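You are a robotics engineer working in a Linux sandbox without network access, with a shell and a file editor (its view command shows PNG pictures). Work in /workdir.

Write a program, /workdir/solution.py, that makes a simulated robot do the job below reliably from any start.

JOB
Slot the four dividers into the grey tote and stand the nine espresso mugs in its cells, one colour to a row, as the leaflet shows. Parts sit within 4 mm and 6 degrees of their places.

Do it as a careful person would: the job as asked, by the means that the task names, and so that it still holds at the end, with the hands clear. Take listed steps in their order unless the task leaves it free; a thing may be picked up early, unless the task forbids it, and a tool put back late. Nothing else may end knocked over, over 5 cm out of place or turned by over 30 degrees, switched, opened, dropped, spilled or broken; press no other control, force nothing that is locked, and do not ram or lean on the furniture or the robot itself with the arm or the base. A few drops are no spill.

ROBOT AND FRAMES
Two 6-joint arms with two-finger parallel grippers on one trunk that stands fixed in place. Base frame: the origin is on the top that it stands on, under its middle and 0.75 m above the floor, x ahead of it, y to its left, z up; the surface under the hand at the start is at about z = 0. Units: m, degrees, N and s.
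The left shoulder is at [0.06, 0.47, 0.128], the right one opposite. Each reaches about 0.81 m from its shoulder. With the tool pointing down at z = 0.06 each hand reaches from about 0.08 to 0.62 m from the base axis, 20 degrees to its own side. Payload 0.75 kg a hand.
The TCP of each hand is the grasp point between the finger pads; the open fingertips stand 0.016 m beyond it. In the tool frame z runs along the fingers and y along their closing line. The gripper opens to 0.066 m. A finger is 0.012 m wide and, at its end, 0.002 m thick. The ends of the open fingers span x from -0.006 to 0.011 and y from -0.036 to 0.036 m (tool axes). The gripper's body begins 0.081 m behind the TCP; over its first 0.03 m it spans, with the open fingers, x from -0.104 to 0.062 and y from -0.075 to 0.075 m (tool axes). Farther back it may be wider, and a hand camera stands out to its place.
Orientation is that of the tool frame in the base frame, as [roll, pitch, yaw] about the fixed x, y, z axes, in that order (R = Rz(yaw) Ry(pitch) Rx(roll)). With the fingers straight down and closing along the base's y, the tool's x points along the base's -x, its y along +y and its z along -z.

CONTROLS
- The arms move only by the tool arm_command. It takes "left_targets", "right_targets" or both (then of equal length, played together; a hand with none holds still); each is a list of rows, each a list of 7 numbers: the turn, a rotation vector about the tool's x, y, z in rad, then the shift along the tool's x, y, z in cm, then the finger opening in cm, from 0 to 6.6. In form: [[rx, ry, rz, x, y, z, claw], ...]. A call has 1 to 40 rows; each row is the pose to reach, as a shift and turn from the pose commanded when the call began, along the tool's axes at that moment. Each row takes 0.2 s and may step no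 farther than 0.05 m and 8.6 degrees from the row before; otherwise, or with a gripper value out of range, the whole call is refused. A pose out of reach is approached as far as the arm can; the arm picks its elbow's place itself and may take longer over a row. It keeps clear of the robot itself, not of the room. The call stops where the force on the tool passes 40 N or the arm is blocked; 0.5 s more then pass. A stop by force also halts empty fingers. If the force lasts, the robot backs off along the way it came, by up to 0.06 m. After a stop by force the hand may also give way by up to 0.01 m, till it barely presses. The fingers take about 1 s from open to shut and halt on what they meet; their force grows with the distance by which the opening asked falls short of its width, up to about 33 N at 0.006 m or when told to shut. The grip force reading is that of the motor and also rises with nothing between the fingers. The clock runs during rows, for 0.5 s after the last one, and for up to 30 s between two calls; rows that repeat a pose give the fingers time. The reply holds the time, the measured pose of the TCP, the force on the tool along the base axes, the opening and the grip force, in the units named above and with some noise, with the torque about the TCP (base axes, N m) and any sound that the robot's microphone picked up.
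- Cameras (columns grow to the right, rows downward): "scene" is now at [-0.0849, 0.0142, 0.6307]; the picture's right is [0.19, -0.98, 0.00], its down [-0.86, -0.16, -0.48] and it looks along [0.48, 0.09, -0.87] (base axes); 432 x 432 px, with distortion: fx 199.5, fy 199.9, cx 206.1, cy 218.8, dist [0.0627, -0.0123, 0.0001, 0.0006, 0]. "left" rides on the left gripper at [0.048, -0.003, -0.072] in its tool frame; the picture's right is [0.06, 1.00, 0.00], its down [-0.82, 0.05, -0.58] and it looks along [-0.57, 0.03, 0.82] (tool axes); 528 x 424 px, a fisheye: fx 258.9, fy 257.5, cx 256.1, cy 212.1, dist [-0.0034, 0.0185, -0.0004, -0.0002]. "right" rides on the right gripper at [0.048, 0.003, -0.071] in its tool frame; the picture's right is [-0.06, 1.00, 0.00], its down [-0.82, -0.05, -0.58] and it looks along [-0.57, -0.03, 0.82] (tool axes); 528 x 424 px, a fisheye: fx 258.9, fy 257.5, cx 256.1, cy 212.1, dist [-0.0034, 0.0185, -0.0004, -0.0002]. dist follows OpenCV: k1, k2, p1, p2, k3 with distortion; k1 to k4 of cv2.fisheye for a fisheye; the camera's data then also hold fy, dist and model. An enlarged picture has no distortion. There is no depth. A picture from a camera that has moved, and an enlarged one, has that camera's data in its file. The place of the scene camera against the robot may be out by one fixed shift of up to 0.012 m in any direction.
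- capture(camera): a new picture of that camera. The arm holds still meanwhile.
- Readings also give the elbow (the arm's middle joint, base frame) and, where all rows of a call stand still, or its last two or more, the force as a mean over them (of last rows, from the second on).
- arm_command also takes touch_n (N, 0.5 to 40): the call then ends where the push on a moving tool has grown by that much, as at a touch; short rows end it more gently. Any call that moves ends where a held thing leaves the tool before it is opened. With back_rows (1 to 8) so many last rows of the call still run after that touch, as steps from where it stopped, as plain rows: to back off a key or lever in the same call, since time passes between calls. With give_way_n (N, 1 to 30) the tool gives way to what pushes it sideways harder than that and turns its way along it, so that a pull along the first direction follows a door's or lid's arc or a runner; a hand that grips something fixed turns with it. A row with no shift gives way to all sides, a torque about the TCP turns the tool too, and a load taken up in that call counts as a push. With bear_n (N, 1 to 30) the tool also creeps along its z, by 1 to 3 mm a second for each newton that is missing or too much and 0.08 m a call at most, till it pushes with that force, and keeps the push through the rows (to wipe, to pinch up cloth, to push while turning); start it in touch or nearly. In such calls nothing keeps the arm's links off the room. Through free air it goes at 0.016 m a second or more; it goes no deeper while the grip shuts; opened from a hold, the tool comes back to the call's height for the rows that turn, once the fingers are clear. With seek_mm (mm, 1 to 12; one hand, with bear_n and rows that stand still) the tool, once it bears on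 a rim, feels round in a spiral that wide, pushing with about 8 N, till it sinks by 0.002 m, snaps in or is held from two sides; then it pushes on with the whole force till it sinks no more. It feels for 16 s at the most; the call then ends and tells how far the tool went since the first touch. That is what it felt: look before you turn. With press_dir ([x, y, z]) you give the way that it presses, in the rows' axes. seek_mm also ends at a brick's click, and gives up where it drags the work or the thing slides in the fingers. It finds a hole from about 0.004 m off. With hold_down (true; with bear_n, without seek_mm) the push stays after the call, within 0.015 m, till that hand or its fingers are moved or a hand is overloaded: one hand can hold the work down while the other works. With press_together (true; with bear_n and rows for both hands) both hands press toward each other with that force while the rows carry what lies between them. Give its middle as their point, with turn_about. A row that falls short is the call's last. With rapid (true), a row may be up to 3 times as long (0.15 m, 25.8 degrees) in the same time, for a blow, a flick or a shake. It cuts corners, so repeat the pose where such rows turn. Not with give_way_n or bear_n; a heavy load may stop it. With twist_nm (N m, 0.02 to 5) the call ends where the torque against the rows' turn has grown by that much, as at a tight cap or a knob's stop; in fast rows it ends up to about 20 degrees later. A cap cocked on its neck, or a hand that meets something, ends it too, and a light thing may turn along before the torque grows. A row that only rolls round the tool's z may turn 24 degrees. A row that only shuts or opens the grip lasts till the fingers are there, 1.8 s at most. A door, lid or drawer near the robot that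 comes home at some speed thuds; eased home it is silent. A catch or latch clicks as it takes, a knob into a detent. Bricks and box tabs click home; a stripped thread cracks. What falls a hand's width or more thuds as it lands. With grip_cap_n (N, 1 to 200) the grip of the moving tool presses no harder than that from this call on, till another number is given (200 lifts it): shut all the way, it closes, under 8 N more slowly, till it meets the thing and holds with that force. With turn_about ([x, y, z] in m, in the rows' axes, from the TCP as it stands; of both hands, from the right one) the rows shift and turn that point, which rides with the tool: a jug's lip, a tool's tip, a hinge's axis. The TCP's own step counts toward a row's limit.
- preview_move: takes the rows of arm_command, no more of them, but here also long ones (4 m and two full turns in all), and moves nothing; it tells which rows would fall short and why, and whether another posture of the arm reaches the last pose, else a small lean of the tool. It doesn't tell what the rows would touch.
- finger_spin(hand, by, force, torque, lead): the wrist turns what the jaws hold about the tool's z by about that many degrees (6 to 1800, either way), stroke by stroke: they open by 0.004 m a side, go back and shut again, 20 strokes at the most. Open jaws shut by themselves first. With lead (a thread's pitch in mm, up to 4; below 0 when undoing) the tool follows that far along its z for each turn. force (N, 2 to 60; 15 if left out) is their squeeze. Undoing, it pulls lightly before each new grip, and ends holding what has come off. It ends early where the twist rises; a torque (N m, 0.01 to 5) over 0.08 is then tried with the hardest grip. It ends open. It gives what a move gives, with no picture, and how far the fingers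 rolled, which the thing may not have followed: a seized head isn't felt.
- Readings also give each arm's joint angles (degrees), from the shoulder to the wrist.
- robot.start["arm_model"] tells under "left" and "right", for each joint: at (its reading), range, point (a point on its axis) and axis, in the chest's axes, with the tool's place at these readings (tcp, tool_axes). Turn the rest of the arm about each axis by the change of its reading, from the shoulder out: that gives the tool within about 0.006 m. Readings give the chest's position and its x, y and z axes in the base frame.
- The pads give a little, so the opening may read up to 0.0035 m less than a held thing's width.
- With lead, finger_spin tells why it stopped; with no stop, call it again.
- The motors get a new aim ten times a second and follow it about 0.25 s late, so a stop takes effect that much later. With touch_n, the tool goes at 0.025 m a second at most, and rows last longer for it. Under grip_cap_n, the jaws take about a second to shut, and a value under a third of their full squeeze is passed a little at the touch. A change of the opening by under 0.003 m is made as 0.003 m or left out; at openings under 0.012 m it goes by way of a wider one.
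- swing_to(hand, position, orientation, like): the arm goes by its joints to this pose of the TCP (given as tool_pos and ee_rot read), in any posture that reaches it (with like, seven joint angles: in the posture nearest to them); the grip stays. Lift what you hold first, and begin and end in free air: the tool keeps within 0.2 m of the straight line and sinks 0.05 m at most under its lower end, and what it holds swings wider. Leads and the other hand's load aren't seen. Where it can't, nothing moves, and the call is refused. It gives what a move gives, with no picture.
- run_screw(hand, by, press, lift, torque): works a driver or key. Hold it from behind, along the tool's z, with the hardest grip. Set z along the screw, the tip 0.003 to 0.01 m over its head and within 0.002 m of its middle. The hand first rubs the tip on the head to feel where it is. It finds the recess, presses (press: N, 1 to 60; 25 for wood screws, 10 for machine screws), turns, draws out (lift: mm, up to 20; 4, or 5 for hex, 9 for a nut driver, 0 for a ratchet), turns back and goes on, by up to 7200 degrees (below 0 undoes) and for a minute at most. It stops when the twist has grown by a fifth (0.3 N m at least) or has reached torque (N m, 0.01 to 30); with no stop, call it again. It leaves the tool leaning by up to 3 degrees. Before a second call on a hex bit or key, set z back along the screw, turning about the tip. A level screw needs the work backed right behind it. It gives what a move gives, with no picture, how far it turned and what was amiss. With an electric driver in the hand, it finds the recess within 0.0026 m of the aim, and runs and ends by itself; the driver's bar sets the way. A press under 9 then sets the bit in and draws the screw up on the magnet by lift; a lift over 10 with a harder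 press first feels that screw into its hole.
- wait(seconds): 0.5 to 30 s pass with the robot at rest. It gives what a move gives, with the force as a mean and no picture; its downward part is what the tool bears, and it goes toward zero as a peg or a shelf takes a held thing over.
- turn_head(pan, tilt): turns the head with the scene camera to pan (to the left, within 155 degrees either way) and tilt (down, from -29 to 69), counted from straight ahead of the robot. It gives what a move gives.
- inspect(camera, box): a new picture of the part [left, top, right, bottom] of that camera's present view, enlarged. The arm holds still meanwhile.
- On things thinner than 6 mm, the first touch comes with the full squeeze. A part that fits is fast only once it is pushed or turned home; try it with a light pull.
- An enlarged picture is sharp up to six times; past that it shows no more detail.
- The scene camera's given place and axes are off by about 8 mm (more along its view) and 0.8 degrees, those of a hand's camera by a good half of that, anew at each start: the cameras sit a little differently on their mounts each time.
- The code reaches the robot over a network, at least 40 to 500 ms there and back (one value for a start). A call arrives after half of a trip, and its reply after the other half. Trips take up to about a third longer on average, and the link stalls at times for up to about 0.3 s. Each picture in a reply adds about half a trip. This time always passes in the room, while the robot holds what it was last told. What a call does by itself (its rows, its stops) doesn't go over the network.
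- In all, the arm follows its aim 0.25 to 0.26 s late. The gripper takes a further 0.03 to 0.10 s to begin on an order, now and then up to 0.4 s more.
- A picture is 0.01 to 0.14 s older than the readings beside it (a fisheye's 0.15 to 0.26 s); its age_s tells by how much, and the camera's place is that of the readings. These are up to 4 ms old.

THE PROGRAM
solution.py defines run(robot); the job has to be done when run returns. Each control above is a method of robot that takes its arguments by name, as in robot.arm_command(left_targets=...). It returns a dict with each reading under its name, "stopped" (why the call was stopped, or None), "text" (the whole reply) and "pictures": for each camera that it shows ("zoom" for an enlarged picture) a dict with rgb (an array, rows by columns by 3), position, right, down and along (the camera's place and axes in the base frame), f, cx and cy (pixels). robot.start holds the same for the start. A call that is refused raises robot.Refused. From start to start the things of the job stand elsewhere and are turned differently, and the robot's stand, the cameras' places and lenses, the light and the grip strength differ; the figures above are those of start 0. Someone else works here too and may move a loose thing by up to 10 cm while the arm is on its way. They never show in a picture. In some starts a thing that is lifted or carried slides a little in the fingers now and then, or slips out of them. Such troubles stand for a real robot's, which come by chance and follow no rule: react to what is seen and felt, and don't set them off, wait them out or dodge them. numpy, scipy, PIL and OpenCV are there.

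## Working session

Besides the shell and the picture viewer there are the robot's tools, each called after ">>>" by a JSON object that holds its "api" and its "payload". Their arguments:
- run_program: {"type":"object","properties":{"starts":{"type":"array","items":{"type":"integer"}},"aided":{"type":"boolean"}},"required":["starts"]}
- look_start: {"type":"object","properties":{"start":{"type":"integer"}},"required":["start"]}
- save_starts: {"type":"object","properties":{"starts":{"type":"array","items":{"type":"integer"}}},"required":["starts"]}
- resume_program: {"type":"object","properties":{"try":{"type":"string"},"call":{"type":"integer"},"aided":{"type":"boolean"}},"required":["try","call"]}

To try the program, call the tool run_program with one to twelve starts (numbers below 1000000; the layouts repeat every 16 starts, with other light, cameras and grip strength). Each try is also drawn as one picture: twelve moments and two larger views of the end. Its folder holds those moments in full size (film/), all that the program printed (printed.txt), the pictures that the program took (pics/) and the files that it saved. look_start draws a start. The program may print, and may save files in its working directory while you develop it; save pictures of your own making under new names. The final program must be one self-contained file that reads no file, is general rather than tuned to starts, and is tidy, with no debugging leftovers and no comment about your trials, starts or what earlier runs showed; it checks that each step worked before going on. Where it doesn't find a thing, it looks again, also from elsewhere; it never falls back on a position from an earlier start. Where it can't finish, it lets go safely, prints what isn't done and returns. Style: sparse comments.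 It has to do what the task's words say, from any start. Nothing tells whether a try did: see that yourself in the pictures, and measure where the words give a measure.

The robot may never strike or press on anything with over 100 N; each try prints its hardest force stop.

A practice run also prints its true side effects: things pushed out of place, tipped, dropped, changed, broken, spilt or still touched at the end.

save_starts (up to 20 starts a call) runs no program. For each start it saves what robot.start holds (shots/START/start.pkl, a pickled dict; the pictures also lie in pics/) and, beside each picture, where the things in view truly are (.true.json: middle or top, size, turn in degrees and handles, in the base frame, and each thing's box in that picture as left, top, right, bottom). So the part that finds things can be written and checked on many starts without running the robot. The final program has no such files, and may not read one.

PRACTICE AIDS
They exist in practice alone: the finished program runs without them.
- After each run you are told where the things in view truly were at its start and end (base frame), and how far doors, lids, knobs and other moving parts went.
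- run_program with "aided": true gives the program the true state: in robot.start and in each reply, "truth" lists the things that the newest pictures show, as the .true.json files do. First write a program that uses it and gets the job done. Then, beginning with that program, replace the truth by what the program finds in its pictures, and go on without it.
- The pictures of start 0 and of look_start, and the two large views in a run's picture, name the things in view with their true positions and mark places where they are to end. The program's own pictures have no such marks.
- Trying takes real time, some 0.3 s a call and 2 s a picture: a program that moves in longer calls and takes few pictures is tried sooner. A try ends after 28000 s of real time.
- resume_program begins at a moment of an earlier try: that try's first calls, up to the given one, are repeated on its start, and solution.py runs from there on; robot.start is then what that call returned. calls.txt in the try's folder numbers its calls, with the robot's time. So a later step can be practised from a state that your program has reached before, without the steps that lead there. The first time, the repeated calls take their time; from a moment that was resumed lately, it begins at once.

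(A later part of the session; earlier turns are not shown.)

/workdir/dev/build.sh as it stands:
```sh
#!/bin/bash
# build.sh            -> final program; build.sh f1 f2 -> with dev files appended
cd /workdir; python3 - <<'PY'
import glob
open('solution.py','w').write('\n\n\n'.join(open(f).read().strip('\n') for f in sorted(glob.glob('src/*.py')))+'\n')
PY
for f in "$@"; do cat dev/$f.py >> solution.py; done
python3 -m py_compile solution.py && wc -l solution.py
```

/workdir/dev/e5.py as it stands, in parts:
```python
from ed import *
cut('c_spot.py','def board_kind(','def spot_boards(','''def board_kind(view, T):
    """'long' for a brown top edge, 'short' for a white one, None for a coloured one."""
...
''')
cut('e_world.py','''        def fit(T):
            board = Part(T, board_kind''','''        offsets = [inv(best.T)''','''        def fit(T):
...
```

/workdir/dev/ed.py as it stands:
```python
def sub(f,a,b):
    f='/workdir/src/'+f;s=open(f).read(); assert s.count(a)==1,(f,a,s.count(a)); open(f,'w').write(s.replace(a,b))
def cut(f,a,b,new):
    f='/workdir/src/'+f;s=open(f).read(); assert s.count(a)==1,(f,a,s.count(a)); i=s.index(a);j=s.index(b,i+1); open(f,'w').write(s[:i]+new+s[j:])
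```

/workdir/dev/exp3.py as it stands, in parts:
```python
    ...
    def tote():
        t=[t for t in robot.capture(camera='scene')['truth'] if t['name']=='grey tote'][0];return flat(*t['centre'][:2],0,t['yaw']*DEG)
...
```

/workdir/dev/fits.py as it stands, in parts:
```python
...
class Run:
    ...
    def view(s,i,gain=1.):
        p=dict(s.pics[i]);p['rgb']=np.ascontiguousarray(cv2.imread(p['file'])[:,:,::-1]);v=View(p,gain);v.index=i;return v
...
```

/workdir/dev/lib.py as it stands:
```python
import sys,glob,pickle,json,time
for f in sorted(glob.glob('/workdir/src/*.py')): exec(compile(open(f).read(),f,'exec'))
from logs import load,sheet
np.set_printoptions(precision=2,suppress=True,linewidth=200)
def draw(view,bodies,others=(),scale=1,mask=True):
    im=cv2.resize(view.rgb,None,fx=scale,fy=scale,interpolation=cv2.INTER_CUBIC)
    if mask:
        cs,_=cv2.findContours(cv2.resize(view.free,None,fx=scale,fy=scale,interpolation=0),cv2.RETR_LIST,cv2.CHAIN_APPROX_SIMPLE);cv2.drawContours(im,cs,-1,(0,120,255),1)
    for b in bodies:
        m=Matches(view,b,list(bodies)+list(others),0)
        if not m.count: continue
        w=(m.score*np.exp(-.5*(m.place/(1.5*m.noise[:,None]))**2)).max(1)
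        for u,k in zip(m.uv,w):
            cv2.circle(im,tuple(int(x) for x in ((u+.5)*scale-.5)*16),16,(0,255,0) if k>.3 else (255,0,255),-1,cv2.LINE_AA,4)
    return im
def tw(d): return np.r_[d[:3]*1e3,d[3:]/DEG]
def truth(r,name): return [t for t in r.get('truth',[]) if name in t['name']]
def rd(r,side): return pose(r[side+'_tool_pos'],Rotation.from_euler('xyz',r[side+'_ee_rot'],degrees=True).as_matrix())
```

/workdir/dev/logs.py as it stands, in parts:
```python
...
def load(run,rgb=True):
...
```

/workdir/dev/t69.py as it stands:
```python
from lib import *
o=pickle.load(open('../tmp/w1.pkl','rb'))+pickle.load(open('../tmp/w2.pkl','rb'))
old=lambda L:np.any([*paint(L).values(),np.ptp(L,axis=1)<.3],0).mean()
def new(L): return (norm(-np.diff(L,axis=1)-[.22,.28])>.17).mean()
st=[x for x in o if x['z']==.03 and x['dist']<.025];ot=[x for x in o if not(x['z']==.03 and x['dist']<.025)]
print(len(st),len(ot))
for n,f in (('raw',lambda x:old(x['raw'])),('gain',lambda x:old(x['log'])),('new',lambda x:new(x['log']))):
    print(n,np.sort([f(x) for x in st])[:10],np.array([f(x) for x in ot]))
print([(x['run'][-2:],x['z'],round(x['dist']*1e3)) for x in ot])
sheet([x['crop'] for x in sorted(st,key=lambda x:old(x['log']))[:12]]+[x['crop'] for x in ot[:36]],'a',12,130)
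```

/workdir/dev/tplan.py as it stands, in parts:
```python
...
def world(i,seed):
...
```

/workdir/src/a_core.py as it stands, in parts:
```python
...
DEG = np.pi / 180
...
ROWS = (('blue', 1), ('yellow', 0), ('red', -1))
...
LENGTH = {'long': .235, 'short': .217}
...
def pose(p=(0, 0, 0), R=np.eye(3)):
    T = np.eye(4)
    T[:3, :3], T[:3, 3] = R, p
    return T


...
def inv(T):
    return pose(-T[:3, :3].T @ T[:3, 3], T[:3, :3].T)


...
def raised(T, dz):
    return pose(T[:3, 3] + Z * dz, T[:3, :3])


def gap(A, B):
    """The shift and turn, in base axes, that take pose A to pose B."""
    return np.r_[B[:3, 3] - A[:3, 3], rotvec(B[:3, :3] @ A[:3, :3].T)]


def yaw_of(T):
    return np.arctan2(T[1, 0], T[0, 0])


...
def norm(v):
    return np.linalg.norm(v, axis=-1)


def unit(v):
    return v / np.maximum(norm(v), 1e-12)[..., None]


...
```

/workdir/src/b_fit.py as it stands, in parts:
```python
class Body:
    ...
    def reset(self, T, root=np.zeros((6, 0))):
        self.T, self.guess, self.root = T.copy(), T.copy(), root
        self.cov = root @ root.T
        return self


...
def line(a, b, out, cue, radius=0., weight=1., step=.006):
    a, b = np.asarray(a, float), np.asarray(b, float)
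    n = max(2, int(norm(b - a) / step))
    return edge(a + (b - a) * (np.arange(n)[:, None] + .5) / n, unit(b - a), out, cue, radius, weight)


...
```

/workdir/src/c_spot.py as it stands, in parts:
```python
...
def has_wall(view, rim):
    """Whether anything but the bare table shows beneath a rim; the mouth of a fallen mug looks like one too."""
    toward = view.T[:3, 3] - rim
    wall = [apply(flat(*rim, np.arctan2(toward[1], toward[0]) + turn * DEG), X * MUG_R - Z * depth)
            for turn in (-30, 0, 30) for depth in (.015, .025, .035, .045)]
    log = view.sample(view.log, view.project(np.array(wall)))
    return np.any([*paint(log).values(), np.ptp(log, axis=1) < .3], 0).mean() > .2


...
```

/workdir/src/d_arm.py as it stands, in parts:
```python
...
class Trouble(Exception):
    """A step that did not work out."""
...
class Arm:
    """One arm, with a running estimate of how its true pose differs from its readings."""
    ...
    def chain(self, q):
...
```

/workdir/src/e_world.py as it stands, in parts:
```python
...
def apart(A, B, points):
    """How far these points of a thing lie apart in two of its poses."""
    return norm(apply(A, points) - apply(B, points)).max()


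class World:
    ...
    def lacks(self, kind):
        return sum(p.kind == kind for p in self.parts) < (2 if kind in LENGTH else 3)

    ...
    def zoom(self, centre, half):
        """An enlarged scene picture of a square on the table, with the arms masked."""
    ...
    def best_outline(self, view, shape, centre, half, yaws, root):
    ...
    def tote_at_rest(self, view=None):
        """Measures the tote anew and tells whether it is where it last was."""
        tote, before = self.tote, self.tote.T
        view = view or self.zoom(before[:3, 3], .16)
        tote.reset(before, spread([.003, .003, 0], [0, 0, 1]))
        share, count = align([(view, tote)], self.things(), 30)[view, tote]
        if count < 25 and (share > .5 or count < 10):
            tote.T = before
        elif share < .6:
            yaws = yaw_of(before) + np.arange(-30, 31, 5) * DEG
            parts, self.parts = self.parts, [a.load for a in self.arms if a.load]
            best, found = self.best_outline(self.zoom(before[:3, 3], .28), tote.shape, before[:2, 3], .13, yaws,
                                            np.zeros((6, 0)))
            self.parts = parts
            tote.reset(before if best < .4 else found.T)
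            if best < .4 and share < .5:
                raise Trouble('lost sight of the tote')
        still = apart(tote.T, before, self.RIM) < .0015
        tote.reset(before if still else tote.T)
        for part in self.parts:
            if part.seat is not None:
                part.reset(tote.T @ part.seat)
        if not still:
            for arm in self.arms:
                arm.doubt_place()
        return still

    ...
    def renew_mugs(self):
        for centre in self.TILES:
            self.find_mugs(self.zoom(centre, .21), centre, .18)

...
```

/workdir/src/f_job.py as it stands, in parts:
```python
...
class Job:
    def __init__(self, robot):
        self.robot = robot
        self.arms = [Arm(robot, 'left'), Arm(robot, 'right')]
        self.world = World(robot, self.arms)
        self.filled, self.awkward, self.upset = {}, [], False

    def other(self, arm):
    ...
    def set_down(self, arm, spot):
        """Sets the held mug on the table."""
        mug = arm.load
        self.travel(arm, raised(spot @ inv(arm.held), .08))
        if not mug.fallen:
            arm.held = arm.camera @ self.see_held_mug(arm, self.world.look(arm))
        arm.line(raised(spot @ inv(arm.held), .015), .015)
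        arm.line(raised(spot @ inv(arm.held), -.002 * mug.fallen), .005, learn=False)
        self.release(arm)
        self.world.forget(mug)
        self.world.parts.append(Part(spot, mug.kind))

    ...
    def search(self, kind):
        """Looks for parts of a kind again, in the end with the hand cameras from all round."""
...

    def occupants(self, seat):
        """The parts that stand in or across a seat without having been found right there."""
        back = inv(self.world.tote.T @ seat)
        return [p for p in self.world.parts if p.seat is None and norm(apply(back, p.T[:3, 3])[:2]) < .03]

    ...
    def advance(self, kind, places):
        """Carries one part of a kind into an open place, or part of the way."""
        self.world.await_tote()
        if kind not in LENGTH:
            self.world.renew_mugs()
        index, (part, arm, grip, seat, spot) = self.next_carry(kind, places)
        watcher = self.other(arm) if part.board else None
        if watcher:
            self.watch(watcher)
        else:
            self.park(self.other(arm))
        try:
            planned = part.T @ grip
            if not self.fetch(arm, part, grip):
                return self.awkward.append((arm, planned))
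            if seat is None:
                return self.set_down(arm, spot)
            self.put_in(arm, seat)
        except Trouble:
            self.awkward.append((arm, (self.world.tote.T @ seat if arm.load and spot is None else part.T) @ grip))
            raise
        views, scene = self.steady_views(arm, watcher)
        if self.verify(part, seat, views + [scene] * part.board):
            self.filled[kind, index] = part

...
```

View /workdir/tmp/a.png

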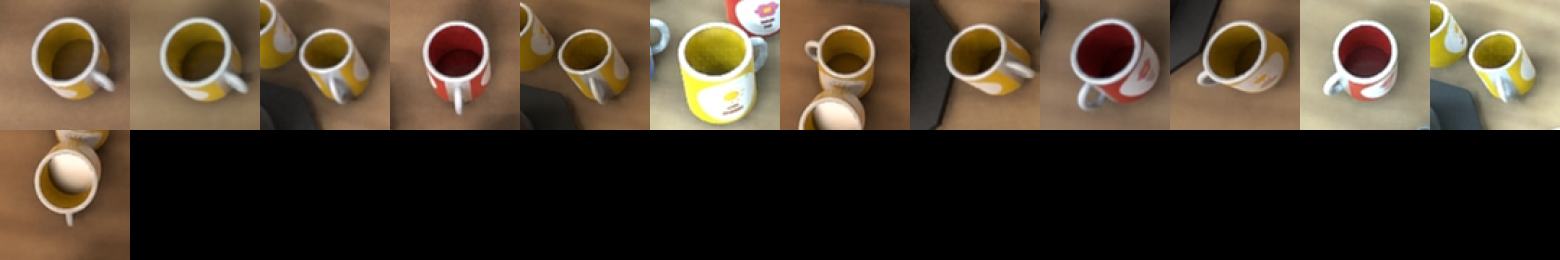

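```bash
cd /workdir/dev && cat >> t69.py <<'E'
far=[x for x in st if norm(x['p'][:2]-[-.085,.014])>.33]
print(len(far),np.sort([old(x['log']) for x in far])[:10])
E
python3 t69.py | tail -1; for d in ../runs/01[5789]*; do l=$(grep -m1 parts $d/out.txt); [ $(echo $l | wc -w) != 14 ] && echo $d $l; done; sed -n '/^    def set_down/,/^    def put_back/p;/^    def advance/,/^    def clear_hands/p' ../src/f_job.py | head -5
```

```text
306 [0.42 0.5  0.5  0.5  0.58 0.67 0.67 0.67 0.67 0.67]
../runs/015_start10 parts s(333,-254,-1) s(332,-326,-1) l(332,-361,-1) l(333,-290,-1) s(526,-280,-18) y(580,228,148) b(364,238,-44) r(423,121,-56) y(117,-2,-72) b(263,117,-40) r(140,156,-44) r(342,406,-36) b(519,344,148) y(221,332,48)
../runs/015_start15 parts s(339,-333,-1) s(341,-261,-1) l(340,-297,-2) l(338,-368,-2) s(486,-281,-20) y(303,111,8) b(348,204,-52) y(444,212,-52) r(436,92,8) b(554,257,160) r(227,208,-80) b(147,94,-152) r(406,313,164) y(46,303,128)
../runs/015_start4 parts s(334,-325,-0) s(335,-253,-0) l(335,-289,-0) l(337,-360,-1) s(518,-274,-17) y(326,123,12) y(466,216,-48) r(432,120,-28) b(152,-77,-96) y(73,127,-124) r(131,262,-112) b(552,323,-120) b(363,310,-124) r(258,289,164)
../runs/015_start6 parts s(333,-228,0) l(333,-192,0) s(332,-156,0) y(325,219,-36) r(418,220,-44) b(110,264,116) r(91,93,144) b(324,308,-52) r(423,339,32) b(522,310,84) y(213,488,56) y(199,387,-148)
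    def set_down(self, arm, spot):
        """Sets the held mug on the table."""
        mug = arm.load
        self.travel(arm, raised(spot @ inv(arm.held), .08))
        if not mug.fallen:
```

```bash
cd /workdir/dev && cat > e6.py <<'E'
from ed import *
sub('c_spot.py','''    """Whether anything but the bare table shows beneath a rim; the mouth of a fallen mug looks like one too."""
    toward = view.T[:3, 3] - rim
''','''    """Whether a mug's wall is beneath a rim; seen at a slant, the mouth of a fallen mug looks like one too."""
    toward = view.T[:3, 3] - rim
    if unit(toward)[2] > .87:
        return True
''')
cut('e_world.py','''        if count < 25 and (share > .5 or count < 10):''','''        still = apart(''','''        if share < .6 and count >= 10:
            yaws = yaw_of(before) + np.arange(-30, 31, 5) * DEG
            parts, self.parts = self.parts, [a.load for a in self.arms if a.load]
            best, found = self.best_outline(self.zoom(before[:3, 3], .28), tote.shape, before[:2, 3], .13, yaws,
                                            np.zeros((6, 0)))
            self.parts = parts
            tote.reset(before if best < .4 else found.T)
            if best < .4 and share < .5 and count >= 25:
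                raise Trouble('lost sight of the tote')
        elif count < 25:
            tote.T = before
''')
sub('f_job.py','''        arm.line(raised(spot @ inv(arm.held), .015), .015)
        arm.line(raised(spot @ inv(arm.held), -.002 * mug.fallen), .005, learn=False)
''','''        for height, step in ((.042, .015), (.015, .009), (-.002 * mug.fallen, .005)):
            goal = raised(spot @ inv(arm.held), height)
            arm.line(goal, step, learn=False)
            if norm(gap(arm.tool, goal)[:3]) > .012:
                raise Trouble('something stands where the mug is to be put down')
''')
sub('f_job.py','''        if kind not in LENGTH:
            self.world.renew_mugs()
''','''        if kind not in LENGTH:
            self.count_mugs()
''')
sub('f_job.py','''    def occupants(self, seat):
''','''    def count_mugs(self):
        """Makes sure that every mug is accounted for, since an unseen one could be in the way."""
        self.world.renew_mugs()
        for colour, _ in ROWS:
            if self.world.lacks(colour) and colour not in self.lost:
                self.search(colour)
        self.lost = {colour for colour, _ in ROWS if self.world.lacks(colour)}

    def occupants(self, seat):
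''')
sub('f_job.py','''        self.filled, self.awkward, self.upset = {}, [], False
''','''        self.filled, self.awkward, self.lost, self.upset = {}, [], set(), False
''')
E
python3 e6.py; cat > t70.py <<'E'
from lib import *
e=[]
for d in sorted(glob.glob('/workdir/runs/01[6789]_*')):
    L=load(d,rgb=False);st=0;arm={s:Arm.__new__(Arm) for s in('left','right')}
    class R: start=L[0][2]
    for n,k,r in L:
        if n=='note' and k['name']=='lag':
            if k['load'] and k['load'] not in LENGTH and k['who']=='line':
                from logs import load as _
                a=arm[k['side']]
                if not hasattr(a,'zero'):
                    m=R.start['arm_model'][k['side']];a.zero=np.radians(m['at'])[Arm.JOINTS];a.points=np.array(m['point'])[Arm.JOINTS];a.axes=unit(np.array(m['axis'])[Arm.JOINTS]);a.home=pose(m['tcp'])
                g=gap(a.chain(k['want'])[0],a.chain(k['q'])[0]);e.append((*g[:3]*1e3,norm(g[:3])*1e3,int(d.split('start')[1])))
e=np.array(e);print(len(e),np.percentile(e[:,3],[50,90,99,99.8]));print(e[e[:,3]>7])
E
python3 t70.py
```

```text
2022 [1.09 1.97 3.5  4.82]
[[ 2.42 -7.43 24.05 25.28 72.  ]
 [ 1.77 -8.62 26.13 27.58 72.  ]]
```

```bash
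cd /workdir/dev && cat > e7.py <<'E'
from ed import *
sub('f_job.py','''        for height, step in ((.042, .015), (.015, .009), (-.002 * mug.fallen, .005)):
            goal = raised(spot @ inv(arm.held), height)
            arm.line(goal, step, learn=False)
            if norm(gap(arm.tool, goal)[:3]) > .012:
                raise Trouble('something stands where the mug is to be put down')
''','''        goal = spot @ inv(arm.held)
        for height in (.042, .015):
            arm.line(raised(goal, height), .012, learn=False)
            if norm(gap(arm.tool, raised(goal, height))[:3]) > .01:
                raise Trouble('something stands where the mug is to be put down')
        arm.line(raised(goal, -.002 * mug.fallen), .005, learn=False)
''')
E
python3 e7.py; cd ..; dev/build.sh logwrap
```

```text
2046 solution.py
```

>>> {"api": "run_program", "payload": {"starts": [70,72,1034,1103,1157,1089,1078,1008,1099,1133,1115,1131], "aided": true}}

```text
start 70: the program ran to its end; ended at 1074 s after 754 calls; force stops 0; side effects: none; picture: runs/030_start70/film.png
truly, at the start (base frame, m): grey tote middle [0.326, 0.028, 0.028], turned -88.0 degrees; long divider middle [0.32, -0.191, 0.028], turned 0.0 degrees; short divider middle [0.32, -0.155, 0.028], turned 0.0 degrees; long divider middle [0.32, -0.263, 0.028], turned 0.0 degrees; short divider middle [0.32, -0.227, 0.028], turned 0.0 degrees; blue espresso mug middle [0.322, 0.303, 0.03], turned -52.0 degrees; blue espresso mug middle [0.1, 0.277, 0.03], turned 112.0 degrees; blue espresso mug middle [0.514, 0.316, 0.03], turned 78.0 degrees; yellow espresso mug middle [0.187, 0.388, 0.03], turned -150.0 degrees; yellow espresso mug middle [0.215, 0.499, 0.03], turned 40.0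 degrees; yellow espresso mug middle [0.324, 0.215, 0.03], turned -37.0 degrees; red espresso mug middle [0.415, 0.214, 0.03], turned -42.0 degrees; red espresso mug middle [0.423, 0.339, 0.03], turned 3.0 degrees; red espresso mug middle [0.075, 0.101, 0.03], turned 144.0 degrees; red ink valve middle [0.427, -0.395, 0.046], turned to 0.0 degrees (shut 0.0, open 90.0); pink hose plug middle [0.356, -0.453, 0.006], turned 179.0 degrees
truly, at the end (base frame, m): grey tote middle [0.325, 0.026, 0.028], turned -88.0 degrees; long divider middle [0.362, 0.027, 0.029], turned -88.0 degrees; short divider middle [0.324, 0.066, 0.029], turned 2.0 degrees; long divider middle [0.288, 0.024, 0.029], turned -88.0 degrees; short divider middle [0.326, -0.014, 0.029], turned 3.0 degrees; blue espresso mug middle [0.403, -0.053, 0.036], turned -48.0 degrees; blue espresso mug middle [0.4, 0.028, 0.036], turned -48.0 degrees; blue espresso mug middle [0.397, 0.106, 0.036], turned -49.0 degrees; yellow espresso mug middle [0.327, 0.024, 0.036], turned -48.0 degrees; yellow espresso mug middle [0.323, 0.104, 0.036], turned -49.0 degrees; yellow espresso mug middle [0.33, -0.055, 0.036], turned -48.0 degrees; red espresso mug middle [0.255, -0.059, 0.036], turned -48.0 degrees; red espresso mug middle [0.248, 0.101, 0.036], turned -49.0 degrees; red espresso mug middle [0.253, 0.021, 0.036], turned -48.0 degrees; address label middle [0.228, 0.725, 0.075], turned -90.0 degrees; blue hose plug middle [0.276, -0.453, 0.006], turned 179.0 degrees
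truly, parts that move: red ink valve turns from 0 (shut) to 90 (open) degrees: 0 at the start, 0 to 0 on the way, 0 at the end
done | calls 754 pics 340 t 1074 real 1267

start 72: the program ran to its end; ended at 893 s after 704 calls; force stops 0; side effects: none; picture: runs/030_start72/film.png
truly, at the start (base frame, m): grey tote middle [0.391, -0.041, 0.028], turned -95.0 degrees; long divider middle [0.37, -0.241, 0.028], turned 0.0 degrees; short divider middle [0.37, -0.205, 0.028], turned 0.0 degrees; long divider middle [0.37, -0.313, 0.028], turned 0.0 degrees; short divider middle [0.37, -0.277, 0.028], turned 0.0 degrees; blue espresso mug middle [0.372, 0.253, 0.03], turned -52.0 degrees; blue espresso mug middle [0.149, -0.045, 0.03], turned -140.0 degrees; blue espresso mug middle [0.612, 0.29, 0.03], turned -51.0 degrees; yellow espresso mug middle [0.208, 0.357, 0.03], turned 25.0 degrees; yellow espresso mug middle [0.499, 0.28, 0.03], turned -46.0 degrees; yellow espresso mug middle [0.107, 0.078, 0.03], turned 72.0 degrees; red espresso mug middle [0.433, 0.153, 0.03], turned -36.0 degrees; red espresso mug middle [0.367, 0.433, 0.03], turned 35.0 degrees; red espresso mug middle [0.206, 0.215, 0.03], turned -22.0 degrees; tote leaflet middle [0.628, -0.005, 0.133], turned -90.0 degrees; red ink valve middle [0.477, -0.445, 0.046], turned to 0.0 degrees (shut 0.0, open 90.0)
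truly, at the end (base frame, m): grey tote middle [0.39, -0.043, 0.028], turned -95.0 degrees; long divider middle [0.427, -0.046, 0.029], turned -95.0 degrees; short divider middle [0.393, -0.004, 0.029], turned -5.0 degrees; long divider middle [0.353, -0.04, 0.029], turned -95.0 degrees; short divider middle [0.386, -0.083, 0.029], turned -5.0 degrees; blue espresso mug middle [0.471, 0.028, 0.036], turned -56.0 degrees; blue espresso mug middle [0.458, -0.133, 0.036], turned -56.0 degrees; blue espresso mug middle [0.465, -0.052, 0.036], turned -55.0 degrees; yellow espresso mug middle [0.398, 0.035, 0.036], turned -56.0 degrees; yellow espresso mug middle [0.391, -0.046, 0.036], turned -56.0 degrees; yellow espresso mug middle [0.384, -0.126, 0.036], turned -56.0 degrees; red espresso mug middle [0.31, -0.12, 0.036], turned -56.0 degrees; red espresso mug middle [0.324, 0.04, 0.036], turned -56.0 degrees; red espresso mug middle [0.317, -0.039, 0.036], turned -56.0 degrees; address label middle [0.278, 0.675, 0.075], turned -90.0 degrees; label feeder middle [0.321, 0.675, 0.038], turned -90.0 degrees
truly, parts that move: red ink valve turns from 0 (shut) to 90 (open) degrees: 0 at the start, 0 to 0 on the way, 0 at the end
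done | calls 704 pics 317 t 893 real 1109

start 1034: the program ran to its end; ended at 1457 s after 913 calls; force stops 0; side effects: none; picture: runs/030_start1034/film.png
truly, at the start (base frame, m): grey tote middle [0.342, -0.096, 0.028], turned -82.0 degrees; long divider middle [0.32, -0.291, 0.028], turned 0.0 degrees; short divider middle [0.32, -0.255, 0.028], turned 0.0 degrees; long divider middle [0.32, -0.363, 0.028], turned 0.0 degrees; short divider middle [0.32, -0.327, 0.028], turned 0.0 degrees; blue espresso mug middle [0.35, 0.23, 0.03], turned -42.0 degrees; blue espresso mug middle [0.253, 0.11, 0.03], turned -38.0 degrees; blue espresso mug middle [0.486, 0.346, 0.03], turned 149.0 degrees; yellow espresso mug middle [0.211, 0.332, 0.03], turned 24.0 degrees; yellow espresso mug middle [0.547, 0.231, 0.03], turned 151.0 degrees; yellow espresso mug middle [0.106, -0.012, 0.03], turned -69.0 degrees; red espresso mug middle [0.409, 0.114, 0.03], turned -52.0 degrees; red espresso mug middle [0.327, 0.397, 0.03], turned -38.0 degrees; red espresso mug middle [0.13, 0.149, 0.03], turned -44.0 degrees; tote leaflet middle [0.584, -0.07, 0.133], turned -90.0 degrees; red ink valve middle [0.427, -0.495, 0.046], turned to 0.0 degrees (shut 0.0, open 90.0)
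truly, at the end (base frame, m): grey tote middle [0.342, -0.095, 0.028], turned -82.0 degrees; long divider middle [0.379, -0.09, 0.029], turned -82.0 degrees; short divider middle [0.337, -0.055, 0.029], turned 7.0 degrees; long divider middle [0.306, -0.099, 0.029], turned -82.0 degrees; short divider middle [0.348, -0.134, 0.029], turned 8.0 degrees; blue espresso mug middle [0.429, -0.166, 0.036], turned -43.0 degrees; blue espresso mug middle [0.418, -0.086, 0.036], turned -43.0 degrees; blue espresso mug middle [0.407, -0.007, 0.036], turned -43.0 degrees; yellow espresso mug middle [0.356, -0.176, 0.036], turned -43.0 degrees; yellow espresso mug middle [0.345, -0.097, 0.036], turned -43.0 degrees; yellow espresso mug middle [0.334, -0.016, 0.036], turned -43.0 degrees; red espresso mug middle [0.271, -0.106, 0.036], turned -43.0 degrees; red espresso mug middle [0.262, -0.027, 0.036], turned -43.0 degrees; red espresso mug middle [0.282, -0.186, 0.036], turned -43.0 degrees; address label middle [0.228, 0.625, 0.075], turned -90.0 degrees; label feeder middle [0.271, 0.625, 0.038], turned -90.0 degrees
truly, parts that move: red ink valve turns from 0 (shut) to 90 (open) degrees: 0 at the start, 0 to 0 on the way, 0 at the end
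[327] follow: left arm: stopped in row 11 (left hand): the held thing left the tool;
[461] fetch: the yellow part is not where it was
done | calls 913 pics 411 t 1457 real 1635

start 1103: the program ran to its end; ended at 1559 s after 1137 calls; force stops 0; side effects: none; picture: runs/030_start1103/film.png
truly, at the start (base frame, m): grey tote middle [0.328, -0.101, 0.028], turned -95.0 degrees; long divider middle [0.32, -0.291, 0.028], turned 0.0 degrees; short divider middle [0.32, -0.255, 0.028], turned 0.0 degrees; long divider middle [0.32, -0.363, 0.028], turned 0.0 degrees; short divider middle [0.32, -0.327, 0.028], turned 0.0 degrees; blue espresso mug middle [0.322, 0.203, 0.03], turned -52.0 degrees; blue espresso mug middle [0.112, 0.093, 0.03], turned -148.0 degrees; blue espresso mug middle [0.525, 0.265, 0.03], turned -9.0 degrees; yellow espresso mug middle [0.008, 0.312, 0.03], turned 127.0 degrees; yellow espresso mug middle [0.417, 0.214, 0.03], turned -49.0 degrees; yellow espresso mug middle [0.281, 0.112, 0.03], turned -33.0 degrees; red espresso mug middle [0.413, 0.096, 0.03], turned -29.0 degrees; red espresso mug middle [0.363, 0.321, 0.03], turned 168.0 degrees; red espresso mug middle [0.199, 0.205, 0.03], turned -77.0 degrees; tote leaflet middle [0.579, -0.077, 0.133], turned -90.0 degrees; red ink valve middle [0.427, -0.495, 0.046], turned to 0.0 degrees (shut 0.0, open 90.0)
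truly, at the end (base frame, m): grey tote middle [0.328, -0.099, 0.028], turned -96.0 degrees; long divider middle [0.365, -0.102, 0.029], turned -96.0 degrees; short divider middle [0.332, -0.058, 0.029], turned -6.0 degrees; long divider middle [0.291, -0.095, 0.029], turned -96.0 degrees; short divider middle [0.324, -0.138, 0.029], turned -6.0 degrees; blue espresso mug middle [0.411, -0.027, 0.036], turned -56.0 degrees; blue espresso mug middle [0.395, -0.187, 0.036], turned -56.0 degrees; blue espresso mug middle [0.404, -0.109, 0.036], turned -56.0 degrees; yellow espresso mug middle [0.33, -0.099, 0.036], turned -57.0 degrees; yellow espresso mug middle [0.337, -0.02, 0.036], turned -56.0 degrees; yellow espresso mug middle [0.322, -0.18, 0.036], turned -57.0 degrees; red espresso mug middle [0.249, -0.174, 0.036], turned -57.0 degrees; red espresso mug middle [0.256, -0.092, 0.036], turned -56.0 degrees; red espresso mug middle [0.264, -0.015, 0.036], turned -57.0 degrees; address label middle [0.228, 0.625, 0.075], turned -90.0 degrees; label feeder middle [0.271, 0.625, 0.038], turned -90.0 degrees
truly, parts that move: red ink valve turns from 0 (shut) to 90 (open) degrees: 0 at the start, 0 to 0 on the way, 0 at the end
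[523] fetch: the yellow part is not where it was
done | calls 1137 pics 522 t 1559 real 1860

start 1157: the program ran to its end; ended at 1376 s after 942 calls; force stops 0; side effects: none; picture: runs/030_start1157/film.png
truly, at the start (base frame, m): grey tote middle [0.379, -0.038, 0.028], turned 11.0 degrees; long divider middle [0.37, -0.241, 0.028], turned 0.0 degrees; short divider middle [0.37, -0.205, 0.028], turned 0.0 degrees; long divider middle [0.37, -0.313, 0.028], turned 0.0 degrees; short divider middle [0.37, -0.277, 0.028], turned 0.0 degrees; blue espresso mug middle [0.13, 0.269, 0.03], turned 138.0 degrees; blue espresso mug middle [0.1, 0.084, 0.03], turned 137.0 degrees; blue espresso mug middle [0.551, 0.436, 0.03], turned -43.0 degrees; yellow espresso mug middle [0.253, 0.453, 0.03], turned 105.0 degrees; yellow espresso mug middle [0.549, 0.286, 0.03], turned 13.0 degrees; yellow espresso mug middle [0.322, 0.174, 0.03], turned -44.0 degrees; red espresso mug middle [0.436, 0.209, 0.03], turned -29.0 degrees; red espresso mug middle [0.432, 0.337, 0.03], turned 16.0 degrees; red espresso mug middle [0.28, 0.337, 0.03], turned 95.0 degrees; tote leaflet middle [0.634, -0.02, 0.133], turned -90.0 degrees
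truly, at the end (base frame, m): grey tote middle [0.376, -0.042, 0.028], turned 12.0 degrees; long divider middle [0.368, -0.006, 0.029], turned 12.0 degrees; short divider middle [0.337, -0.05, 0.029], turned 102.0 degrees; long divider middle [0.384, -0.078, 0.029], turned 12.0 degrees; short divider middle [0.415, -0.034, 0.029], turned 102.0 degrees; blue espresso mug middle [0.363, 0.032, 0.036], turned 51.0 degrees; blue espresso mug middle [0.442, 0.049, 0.036], turned 51.0 degrees; blue espresso mug middle [0.285, 0.016, 0.036], turned 52.0 degrees; yellow espresso mug middle [0.457, -0.023, 0.036], turned 51.0 degrees; yellow espresso mug middle [0.3, -0.056, 0.036], turned 51.0 degrees; yellow espresso mug middle [0.379, -0.04, 0.036], turned 51.0 degrees; red espresso mug middle [0.316, -0.128, 0.036], turned 51.0 degrees; red espresso mug middle [0.472, -0.095, 0.036], turned 51.0 degrees; red espresso mug middle [0.394, -0.112, 0.036], turned 52.0 degrees; address label middle [0.278, 0.675, 0.075], turned -90.0 degrees; label feeder middle [0.321, 0.675, 0.038], turned -90.0 degrees
truly, parts that move: red ink valve turns from 0 (shut) to 90 (open) degrees: 0 at the start, 0 to 0 on the way, 0 at the end
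[403] follow: left arm: stopped in row 6 (left hand): the held thing left the tool; 
done | calls 942 pics 403 t 1376 real 1516

start 1089: the program ran to its end; ended at 834 s after 622 calls; force stops 0; side effects: none; picture: runs/030_start1089/film.png
truly, at the start (base frame, m): grey tote middle [0.381, -0.031, 0.028], turned -91.0 degrees; long divider middle [0.37, -0.241, 0.028], turned 0.0 degrees; short divider middle [0.37, -0.205, 0.028], turned 0.0 degrees; long divider middle [0.37, -0.313, 0.028], turned 0.0 degrees; short divider middle [0.37, -0.277, 0.028], turned 0.0 degrees; blue espresso mug middle [0.365, 0.254, 0.03], turned -82.0 degrees; blue espresso mug middle [0.17, -0.063, 0.03], turned -74.0 degrees; blue espresso mug middle [0.467, 0.307, 0.03], turned -103.0 degrees; yellow espresso mug middle [0.457, 0.462, 0.03], turned -179.0 degrees; yellow espresso mug middle [0.11, 0.167, 0.03], turned -115.0 degrees; yellow espresso mug middle [0.374, 0.165, 0.03], turned -37.0 degrees; red espresso mug middle [0.465, 0.164, 0.03], turned -42.0 degrees; red espresso mug middle [0.053, 0.279, 0.03], turned 160.0 degrees; red espresso mug middle [0.234, 0.365, 0.03], turned 73.0 degrees; tote leaflet middle [0.629, -0.01, 0.133], turned -89.0 degrees; red ink valve middle [0.477, -0.445, 0.046], turned to 0.0 degrees (shut 0.0, open 90.0)
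truly, at the end (base frame, m): grey tote middle [0.383, -0.03, 0.028], turned -91.0 degrees; long divider middle [0.42, -0.03, 0.029], turned -91.0 degrees; short divider middle [0.383, 0.01, 0.029], turned -1.0 degrees; long divider middle [0.346, -0.029, 0.029], turned -91.0 degrees; short divider middle [0.383, -0.069, 0.029], turned -1.0 degrees; blue espresso mug middle [0.459, -0.034, 0.036], turned -52.0 degrees; blue espresso mug middle [0.458, -0.113, 0.036], turned -52.0 degrees; blue espresso mug middle [0.461, 0.047, 0.036], turned -51.0 degrees; yellow espresso mug middle [0.387, 0.047, 0.036], turned -52.0 degrees; yellow espresso mug middle [0.385, -0.033, 0.036], turned -52.0 degrees; yellow espresso mug middle [0.383, -0.113, 0.036], turned -52.0 degrees; red espresso mug middle [0.309, -0.111, 0.036], turned -52.0 degrees; red espresso mug middle [0.313, 0.049, 0.036], turned -52.0 degrees; red espresso mug middle [0.311, -0.03, 0.036], turned -52.0 degrees; address label middle [0.278, 0.675, 0.075], turned -90.0 degrees; label feeder middle [0.321, 0.675, 0.038], turned -90.0 degrees
truly, parts that move: red ink valve turns from 0 (shut) to 90 (open) degrees: 0 at the start, 0 to 0 on the way, 0 at the end
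done | calls 622 pics 276 t 834 real 970

start 1078: the program ran to its end; ended at 1161 s after 819 calls; force stops 0; side effects: none; picture: runs/030_start1078/film.png
truly, at the start (base frame, m): grey tote middle [0.326, 0.028, 0.028], turned -88.0 degrees; long divider middle [0.32, -0.191, 0.028], turned 0.0 degrees; short divider middle [0.32, -0.155, 0.028], turned 0.0 degrees; long divider middle [0.32, -0.263, 0.028], turned 0.0 degrees; short divider middle [0.32, -0.227, 0.028], turned 0.0 degrees; blue espresso mug middle [0.322, 0.303, 0.03], turned -52.0 degrees; blue espresso mug middle [0.1, 0.277, 0.03], turned 112.0 degrees; blue espresso mug middle [0.514, 0.316, 0.03], turned 78.0 degrees; yellow espresso mug middle [0.187, 0.388, 0.03], turned -150.0 degrees; yellow espresso mug middle [0.215, 0.499, 0.03], turned 40.0 degrees; yellow espresso mug middle [0.324, 0.215, 0.03], turned -37.0 degrees; red espresso mug middle [0.415, 0.214, 0.03], turned -42.0 degrees; red espresso mug middle [0.423, 0.339, 0.03], turned 3.0 degrees; red espresso mug middle [0.075, 0.101, 0.03], turned 144.0 degrees; red ink valve middle [0.427, -0.395, 0.046], turned to 0.0 degrees (shut 0.0, open 90.0); pink hose plug middle [0.356, -0.453, 0.006], turned 179.0 degrees
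truly, at the end (base frame, m): grey tote middle [0.326, 0.027, 0.028], turned -88.0 degrees; long divider middle [0.363, 0.028, 0.029], turned -88.0 degrees; short divider middle [0.325, 0.067, 0.029], turned 2.0 degrees; long divider middle [0.289, 0.026, 0.029], turned -88.0 degrees; short divider middle [0.327, -0.013, 0.029], turned 2.0 degrees; blue espresso mug middle [0.404, -0.052, 0.036], turned -48.0 degrees; blue espresso mug middle [0.401, 0.027, 0.036], turned -49.0 degrees; blue espresso mug middle [0.398, 0.109, 0.036], turned -49.0 degrees; yellow espresso mug middle [0.327, 0.025, 0.036], turned -49.0 degrees; yellow espresso mug middle [0.324, 0.106, 0.036], turned -49.0 degrees; yellow espresso mug middle [0.329, -0.055, 0.036], turned -49.0 degrees; red espresso mug middle [0.257, -0.056, 0.036], turned -47.0 degrees; red espresso mug middle [0.251, 0.104, 0.036], turned -49.0 degrees; red espresso mug middle [0.253, 0.023, 0.036], turned -49.0 degrees; address label middle [0.228, 0.725, 0.075], turned -90.0 degrees; blue hose plug middle [0.276, -0.453, 0.006], turned 179.0 degrees
truly, parts that move: red ink valve turns from 0 (shut) to 90 (open) degrees: 0 at the start, 0 to 0 on the way, 0 at the end
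[546] follow: left arm: fell short
[578] follow: left arm: fell short
done | calls 819 pics 388 t 1161 real 1352

start 1008: the program ran to its end; ended at 1291 s after 872 calls; force stops 0; side effects: none; picture: runs/030_start1008/film.png
truly, at the start (base frame, m): grey tote middle [0.346, -0.048, 0.028], turned -85.0 degrees; long divider middle [0.37, -0.241, 0.028], turned 0.0 degrees; short divider middle [0.37, -0.205, 0.028], turned 0.0 degrees; long divider middle [0.37, -0.313, 0.028], turned 0.0 degrees; short divider middle [0.37, -0.277, 0.028], turned 0.0 degrees; blue espresso mug middle [0.372, 0.253, 0.03], turned -52.0 degrees; blue espresso mug middle [0.076, 0.335, 0.03], turned -158.0 degrees; blue espresso mug middle [0.613, 0.379, 0.03], turned 33.0 degrees; yellow espresso mug middle [0.239, 0.289, 0.03], turned -169.0 degrees; yellow espresso mug middle [0.465, 0.3, 0.03], turned -53.0 degrees; yellow espresso mug middle [0.374, 0.165, 0.03], turned -37.0 degrees; red espresso mug middle [0.465, 0.164, 0.03], turned -42.0 degrees; red espresso mug middle [0.368, 0.361, 0.03], turned -33.0 degrees; red espresso mug middle [0.158, 0.111, 0.03], turned -6.0 degrees; red ink valve middle [0.477, -0.445, 0.046], turned to 0.0 degrees (shut 0.0, open 90.0); pink hose plug middle [0.406, -0.503, 0.006], turned 179.0 degrees
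truly, at the end (base frame, m): grey tote middle [0.347, -0.047, 0.028], turned -85.0 degrees; long divider middle [0.385, -0.044, 0.029], turned -85.0 degrees; short divider middle [0.344, -0.008, 0.029], turned 5.0 degrees; long divider middle [0.311, -0.05, 0.029], turned -85.0 degrees; short divider middle [0.352, -0.087, 0.029], turned 5.0 degrees; blue espresso mug middle [0.431, -0.123, 0.036], turned -46.0 degrees; blue espresso mug middle [0.416, 0.036, 0.036], turned -46.0 degrees; blue espresso mug middle [0.423, -0.043, 0.036], turned -46.0 degrees; yellow espresso mug middle [0.358, -0.13, 0.036], turned -46.0 degrees; yellow espresso mug middle [0.344, 0.03, 0.036], turned -46.0 degrees; yellow espresso mug middle [0.351, -0.049, 0.036], turned -46.0 degrees; red espresso mug middle [0.277, -0.056, 0.036], turned -45.0 degrees; red espresso mug middle [0.269, 0.022, 0.036], turned -46.0 degrees; red espresso mug middle [0.284, -0.136, 0.036], turned -46.0 degrees; address label middle [0.278, 0.675, 0.075], turned -90.0 degrees; label feeder middle [0.321, 0.675, 0.038], turned -90.0 degrees
truly, parts that move: red ink valve turns from 0 (shut) to 90 (open) degrees: 0 at the start, 0 to 0 on the way, 0 at the end
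[323] fetch: the blue part is not where it was
[466] follow: left arm: stopped in row 6 (left hand): the held thing left the tool; 
done | calls 872 pics 402 t 1291 real 1444

start 1099: the program ran to its end; ended at 1131 s after 788 calls; force stops 0; side effects: none; picture: runs/030_start1099/film.png
truly, at the start (base frame, m): grey tote middle [0.345, -0.043, 0.028], turned -92.0 degrees; long divider middle [0.37, -0.241, 0.028], turned 0.0 degrees; short divider middle [0.37, -0.205, 0.028], turned 0.0 degrees; long divider middle [0.37, -0.313, 0.028], turned 0.0 degrees; short divider middle [0.37, -0.277, 0.028], turned 0.0 degrees; blue espresso mug middle [0.111, 0.318, 0.03], turned -79.0 degrees; blue espresso mug middle [0.328, 0.14, 0.03], turned 163.0 degrees; blue espresso mug middle [0.53, 0.412, 0.03], turned 144.0 degrees; yellow espresso mug middle [0.259, 0.39, 0.03], turned 86.0 degrees; yellow espresso mug middle [0.499, 0.299, 0.03], turned 128.0 degrees; yellow espresso mug middle [0.069, 0.133, 0.03], turned 142.0 degrees; red espresso mug middle [0.455, 0.178, 0.03], turned -50.0 degrees; red espresso mug middle [0.387, 0.37, 0.03], turned -66.0 degrees; red espresso mug middle [0.202, 0.153, 0.03], turned -12.0 degrees; tote leaflet middle [0.632, -0.003, 0.133], turned -91.0 degrees; red ink valve middle [0.477, -0.445, 0.046], turned to 0.0 degrees (shut 0.0, open 90.0)
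truly, at the end (base frame, m): grey tote middle [0.346, -0.042, 0.028], turned -92.0 degrees; long divider middle [0.383, -0.043, 0.029], turned -92.0 degrees; short divider middle [0.348, -0.002, 0.029], turned -2.0 degrees; long divider middle [0.309, -0.04, 0.029], turned -92.0 degrees; short divider middle [0.346, -0.081, 0.029], turned -2.0 degrees; blue espresso mug middle [0.425, 0.033, 0.036], turned -53.0 degrees; blue espresso mug middle [0.419, -0.128, 0.036], turned -53.0 degrees; blue espresso mug middle [0.421, -0.048, 0.036], turned -53.0 degrees; yellow espresso mug middle [0.348, -0.044, 0.036], turned -52.0 degrees; yellow espresso mug middle [0.35, 0.035, 0.036], turned -53.0 degrees; yellow espresso mug middle [0.345, -0.125, 0.036], turned -53.0 degrees; red espresso mug middle [0.271, -0.122, 0.036], turned -52.0 degrees; red espresso mug middle [0.276, 0.038, 0.036], turned -53.0 degrees; red espresso mug middle [0.275, -0.042, 0.036], turned -52.0 degrees; address label middle [0.278, 0.675, 0.075], turned -90.0 degrees; label feeder middle [0.321, 0.675, 0.038], turned -90.0 degrees
truly, parts that move: red ink valve turns from 0 (shut) to 90 (open) degrees: 0 at the start, 0 to 0 on the way, 0 at the end
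[571] follow: left arm: stopped in row 6 (left hand): the held thing left the tool; 
done | calls 788 pics 350 t 1131 real 1270

start 1133: the program ran to its end; ended at 1489 s after 1146 calls; force stops 0; side effects: none; picture: runs/030_start1133/film.png
truly, at the start (base frame, m): grey tote middle [0.368, -0.043, 0.028], turned -87.0 degrees; long divider middle [0.37, -0.241, 0.028], turned 0.0 degrees; short divider middle [0.37, -0.205, 0.028], turned 0.0 degrees; long divider middle [0.37, -0.313, 0.028], turned 0.0 degrees; short divider middle [0.37, -0.277, 0.028], turned 0.0 degrees; blue espresso mug middle [0.372, 0.253, 0.03], turned -52.0 degrees; blue espresso mug middle [0.178, 0.067, 0.03], turned -52.0 degrees; blue espresso mug middle [0.636, 0.314, 0.03], turned 141.0 degrees; yellow espresso mug middle [0.08, 0.265, 0.03], turned -158.0 degrees; yellow espresso mug middle [0.478, 0.289, 0.03], turned 19.0 degrees; yellow espresso mug middle [0.074, 0.167, 0.03], turned -97.0 degrees; red espresso mug middle [0.441, 0.15, 0.03], turned -43.0 degrees; red espresso mug middle [0.279, 0.363, 0.03], turned -41.0 degrees; red espresso mug middle [0.267, 0.206, 0.03], turned -57.0 degrees; tote leaflet middle [0.63, -0.015, 0.133], turned -89.0 degrees; red ink valve middle [0.477, -0.445, 0.046], turned to 0.0 degrees (shut 0.0, open 90.0)
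truly, at the end (base frame, m): grey tote middle [0.369, -0.042, 0.028], turned -87.0 degrees; long divider middle [0.405, -0.04, 0.029], turned -87.0 degrees; short divider middle [0.366, -0.003, 0.029], turned 3.0 degrees; long divider middle [0.331, -0.044, 0.029], turned -87.0 degrees; short divider middle [0.37, -0.082, 0.029], turned 3.0 degrees; blue espresso mug middle [0.444, -0.041, 0.036], turned -47.0 degrees; blue espresso mug middle [0.448, -0.122, 0.036], turned -48.0 degrees; blue espresso mug middle [0.439, 0.039, 0.036], turned -47.0 degrees; yellow espresso mug middle [0.37, -0.044, 0.036], turned -47.0 degrees; yellow espresso mug middle [0.373, -0.124, 0.036], turned -48.0 degrees; yellow espresso mug middle [0.364, 0.036, 0.036], turned -47.0 degrees; red espresso mug middle [0.299, -0.128, 0.036], turned -47.0 degrees; red espresso mug middle [0.291, 0.031, 0.036], turned -47.0 degrees; red espresso mug middle [0.295, -0.048, 0.036], turned -48.0 degrees; address label middle [0.278, 0.675, 0.075], turned -90.0 degrees; grey hose plug middle [0.286, -0.503, 0.006], turned 179.0 degrees
truly, parts that move: red ink valve turns from 0 (shut) to 90 (open) degrees: 0 at the start, 0 to 0 on the way, 0 at the end
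[403] follow: left arm: stopped in row 10 (left hand): the held thing left the tool;
done | calls 1146 pics 516 t 1489 real 1804

start 1115: the program ran to its end; ended at 1027 s after 805 calls; force stops 0; side effects: none; picture: runs/030_start1115/film.png
truly, at the start (base frame, m): grey tote middle [0.345, -0.043, 0.028], turned -92.0 degrees; long divider middle [0.37, -0.241, 0.028], turned 0.0 degrees; short divider middle [0.37, -0.205, 0.028], turned 0.0 degrees; long divider middle [0.37, -0.313, 0.028], turned 0.0 degrees; short divider middle [0.37, -0.277, 0.028], turned 0.0 degrees; blue espresso mug middle [0.111, 0.318, 0.03], turned -79.0 degrees; blue espresso mug middle [0.328, 0.14, 0.03], turned 163.0 degrees; blue espresso mug middle [0.53, 0.412, 0.03], turned 144.0 degrees; yellow espresso mug middle [0.259, 0.39, 0.03], turned 86.0 degrees; yellow espresso mug middle [0.499, 0.299, 0.03], turned 128.0 degrees; yellow espresso mug middle [0.069, 0.133, 0.03], turned 142.0 degrees; red espresso mug middle [0.455, 0.178, 0.03], turned -50.0 degrees; red espresso mug middle [0.387, 0.37, 0.03], turned -66.0 degrees; red espresso mug middle [0.202, 0.153, 0.03], turned -12.0 degrees; tote leaflet middle [0.632, -0.003, 0.133], turned -91.0 degrees; red ink valve middle [0.477, -0.445, 0.046], turned to 0.0 degrees (shut 0.0, open 90.0)
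truly, at the end (base frame, m): grey tote middle [0.345, -0.043, 0.028], turned -92.0 degrees; long divider middle [0.382, -0.045, 0.029], turned -92.0 degrees; short divider middle [0.346, -0.004, 0.029], turned -2.0 degrees; long divider middle [0.308, -0.042, 0.029], turned -92.0 degrees; short divider middle [0.344, -0.084, 0.029], turned -2.0 degrees; blue espresso mug middle [0.423, 0.032, 0.036], turned -53.0 degrees; blue espresso mug middle [0.418, -0.13, 0.036], turned -53.0 degrees; blue espresso mug middle [0.42, -0.048, 0.036], turned -52.0 degrees; yellow espresso mug middle [0.346, -0.046, 0.036], turned -53.0 degrees; yellow espresso mug middle [0.349, 0.034, 0.036], turned -53.0 degrees; yellow espresso mug middle [0.344, -0.127, 0.036], turned -52.0 degrees; red espresso mug middle [0.276, 0.037, 0.036], turned -53.0 degrees; red espresso mug middle [0.273, -0.043, 0.036], turned -53.0 degrees; red espresso mug middle [0.269, -0.122, 0.036], turned -52.0 degrees; address label middle [0.278, 0.675, 0.075], turned -90.0 degrees; label feeder middle [0.321, 0.675, 0.038], turned -90.0 degrees
truly, parts that move: red ink valve turns from 0 (shut) to 90 (open) degrees: 0 at the start, 0 to 0 on the way, 0 at the end
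[502] follow: left arm: stopped in row 7 (left hand): the held thing left the tool; 
done | calls 805 pics 355 t 1027 real 1218

start 1131: the program ran to its end; ended at 1086 s after 737 calls; force stops 0; side effects: none; picture: runs/030_start1131/film.png
truly, at the start (base frame, m): grey tote middle [0.345, -0.042, 0.028], turned -92.0 degrees; long divider middle [0.37, -0.241, 0.028], turned 0.0 degrees; short divider middle [0.37, -0.205, 0.028], turned 0.0 degrees; long divider middle [0.37, -0.313, 0.028], turned 0.0 degrees; short divider middle [0.37, -0.277, 0.028], turned 0.0 degrees; blue espresso mug middle [0.111, 0.318, 0.03], turned -79.0 degrees; blue espresso mug middle [0.328, 0.14, 0.03], turned 163.0 degrees; blue espresso mug middle [0.53, 0.412, 0.03], turned 144.0 degrees; yellow espresso mug middle [0.259, 0.391, 0.03], turned 86.0 degrees; yellow espresso mug middle [0.499, 0.299, 0.03], turned 128.0 degrees; yellow espresso mug middle [0.069, 0.133, 0.03], turned 142.0 degrees; red espresso mug middle [0.455, 0.178, 0.03], turned -50.0 degrees; red espresso mug middle [0.387, 0.37, 0.03], turned -66.0 degrees; red espresso mug middle [0.202, 0.153, 0.03], turned -12.0 degrees; tote leaflet middle [0.632, -0.003, 0.133], turned -91.0 degrees
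truly, at the end (base frame, m): grey tote middle [0.346, -0.041, 0.028], turned -92.0 degrees; long divider middle [0.383, -0.043, 0.029], turned -92.0 degrees; short divider middle [0.347, -0.001, 0.029], turned -2.0 degrees; long divider middle [0.309, -0.041, 0.029], turned -92.0 degrees; short divider middle [0.345, -0.082, 0.029], turned -2.0 degrees; blue espresso mug middle [0.424, 0.032, 0.036], turned -52.0 degrees; blue espresso mug middle [0.42, -0.128, 0.036], turned -53.0 degrees; blue espresso mug middle [0.422, -0.048, 0.036], turned -53.0 degrees; yellow espresso mug middle [0.348, -0.044, 0.036], turned -52.0 degrees; yellow espresso mug middle [0.35, 0.035, 0.036], turned -52.0 degrees; yellow espresso mug middle [0.344, -0.125, 0.036], turned -53.0 degrees; red espresso mug middle [0.277, 0.038, 0.036], turned -53.0 degrees; red espresso mug middle [0.274, -0.042, 0.036], turned -52.0 degrees; red espresso mug middle [0.271, -0.122, 0.036], turned -53.0 degrees; address label middle [0.278, 0.675, 0.075], turned -90.0 degrees; label feeder middle [0.321, 0.675, 0.038], turned -90.0 degrees
truly, parts that move: red ink valve turns from 0 (shut) to 90 (open) degrees: 0 at the start, 0 to 0 on the way, 0 at the end
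done | calls 737 pics 324 t 1086 real 1230
```

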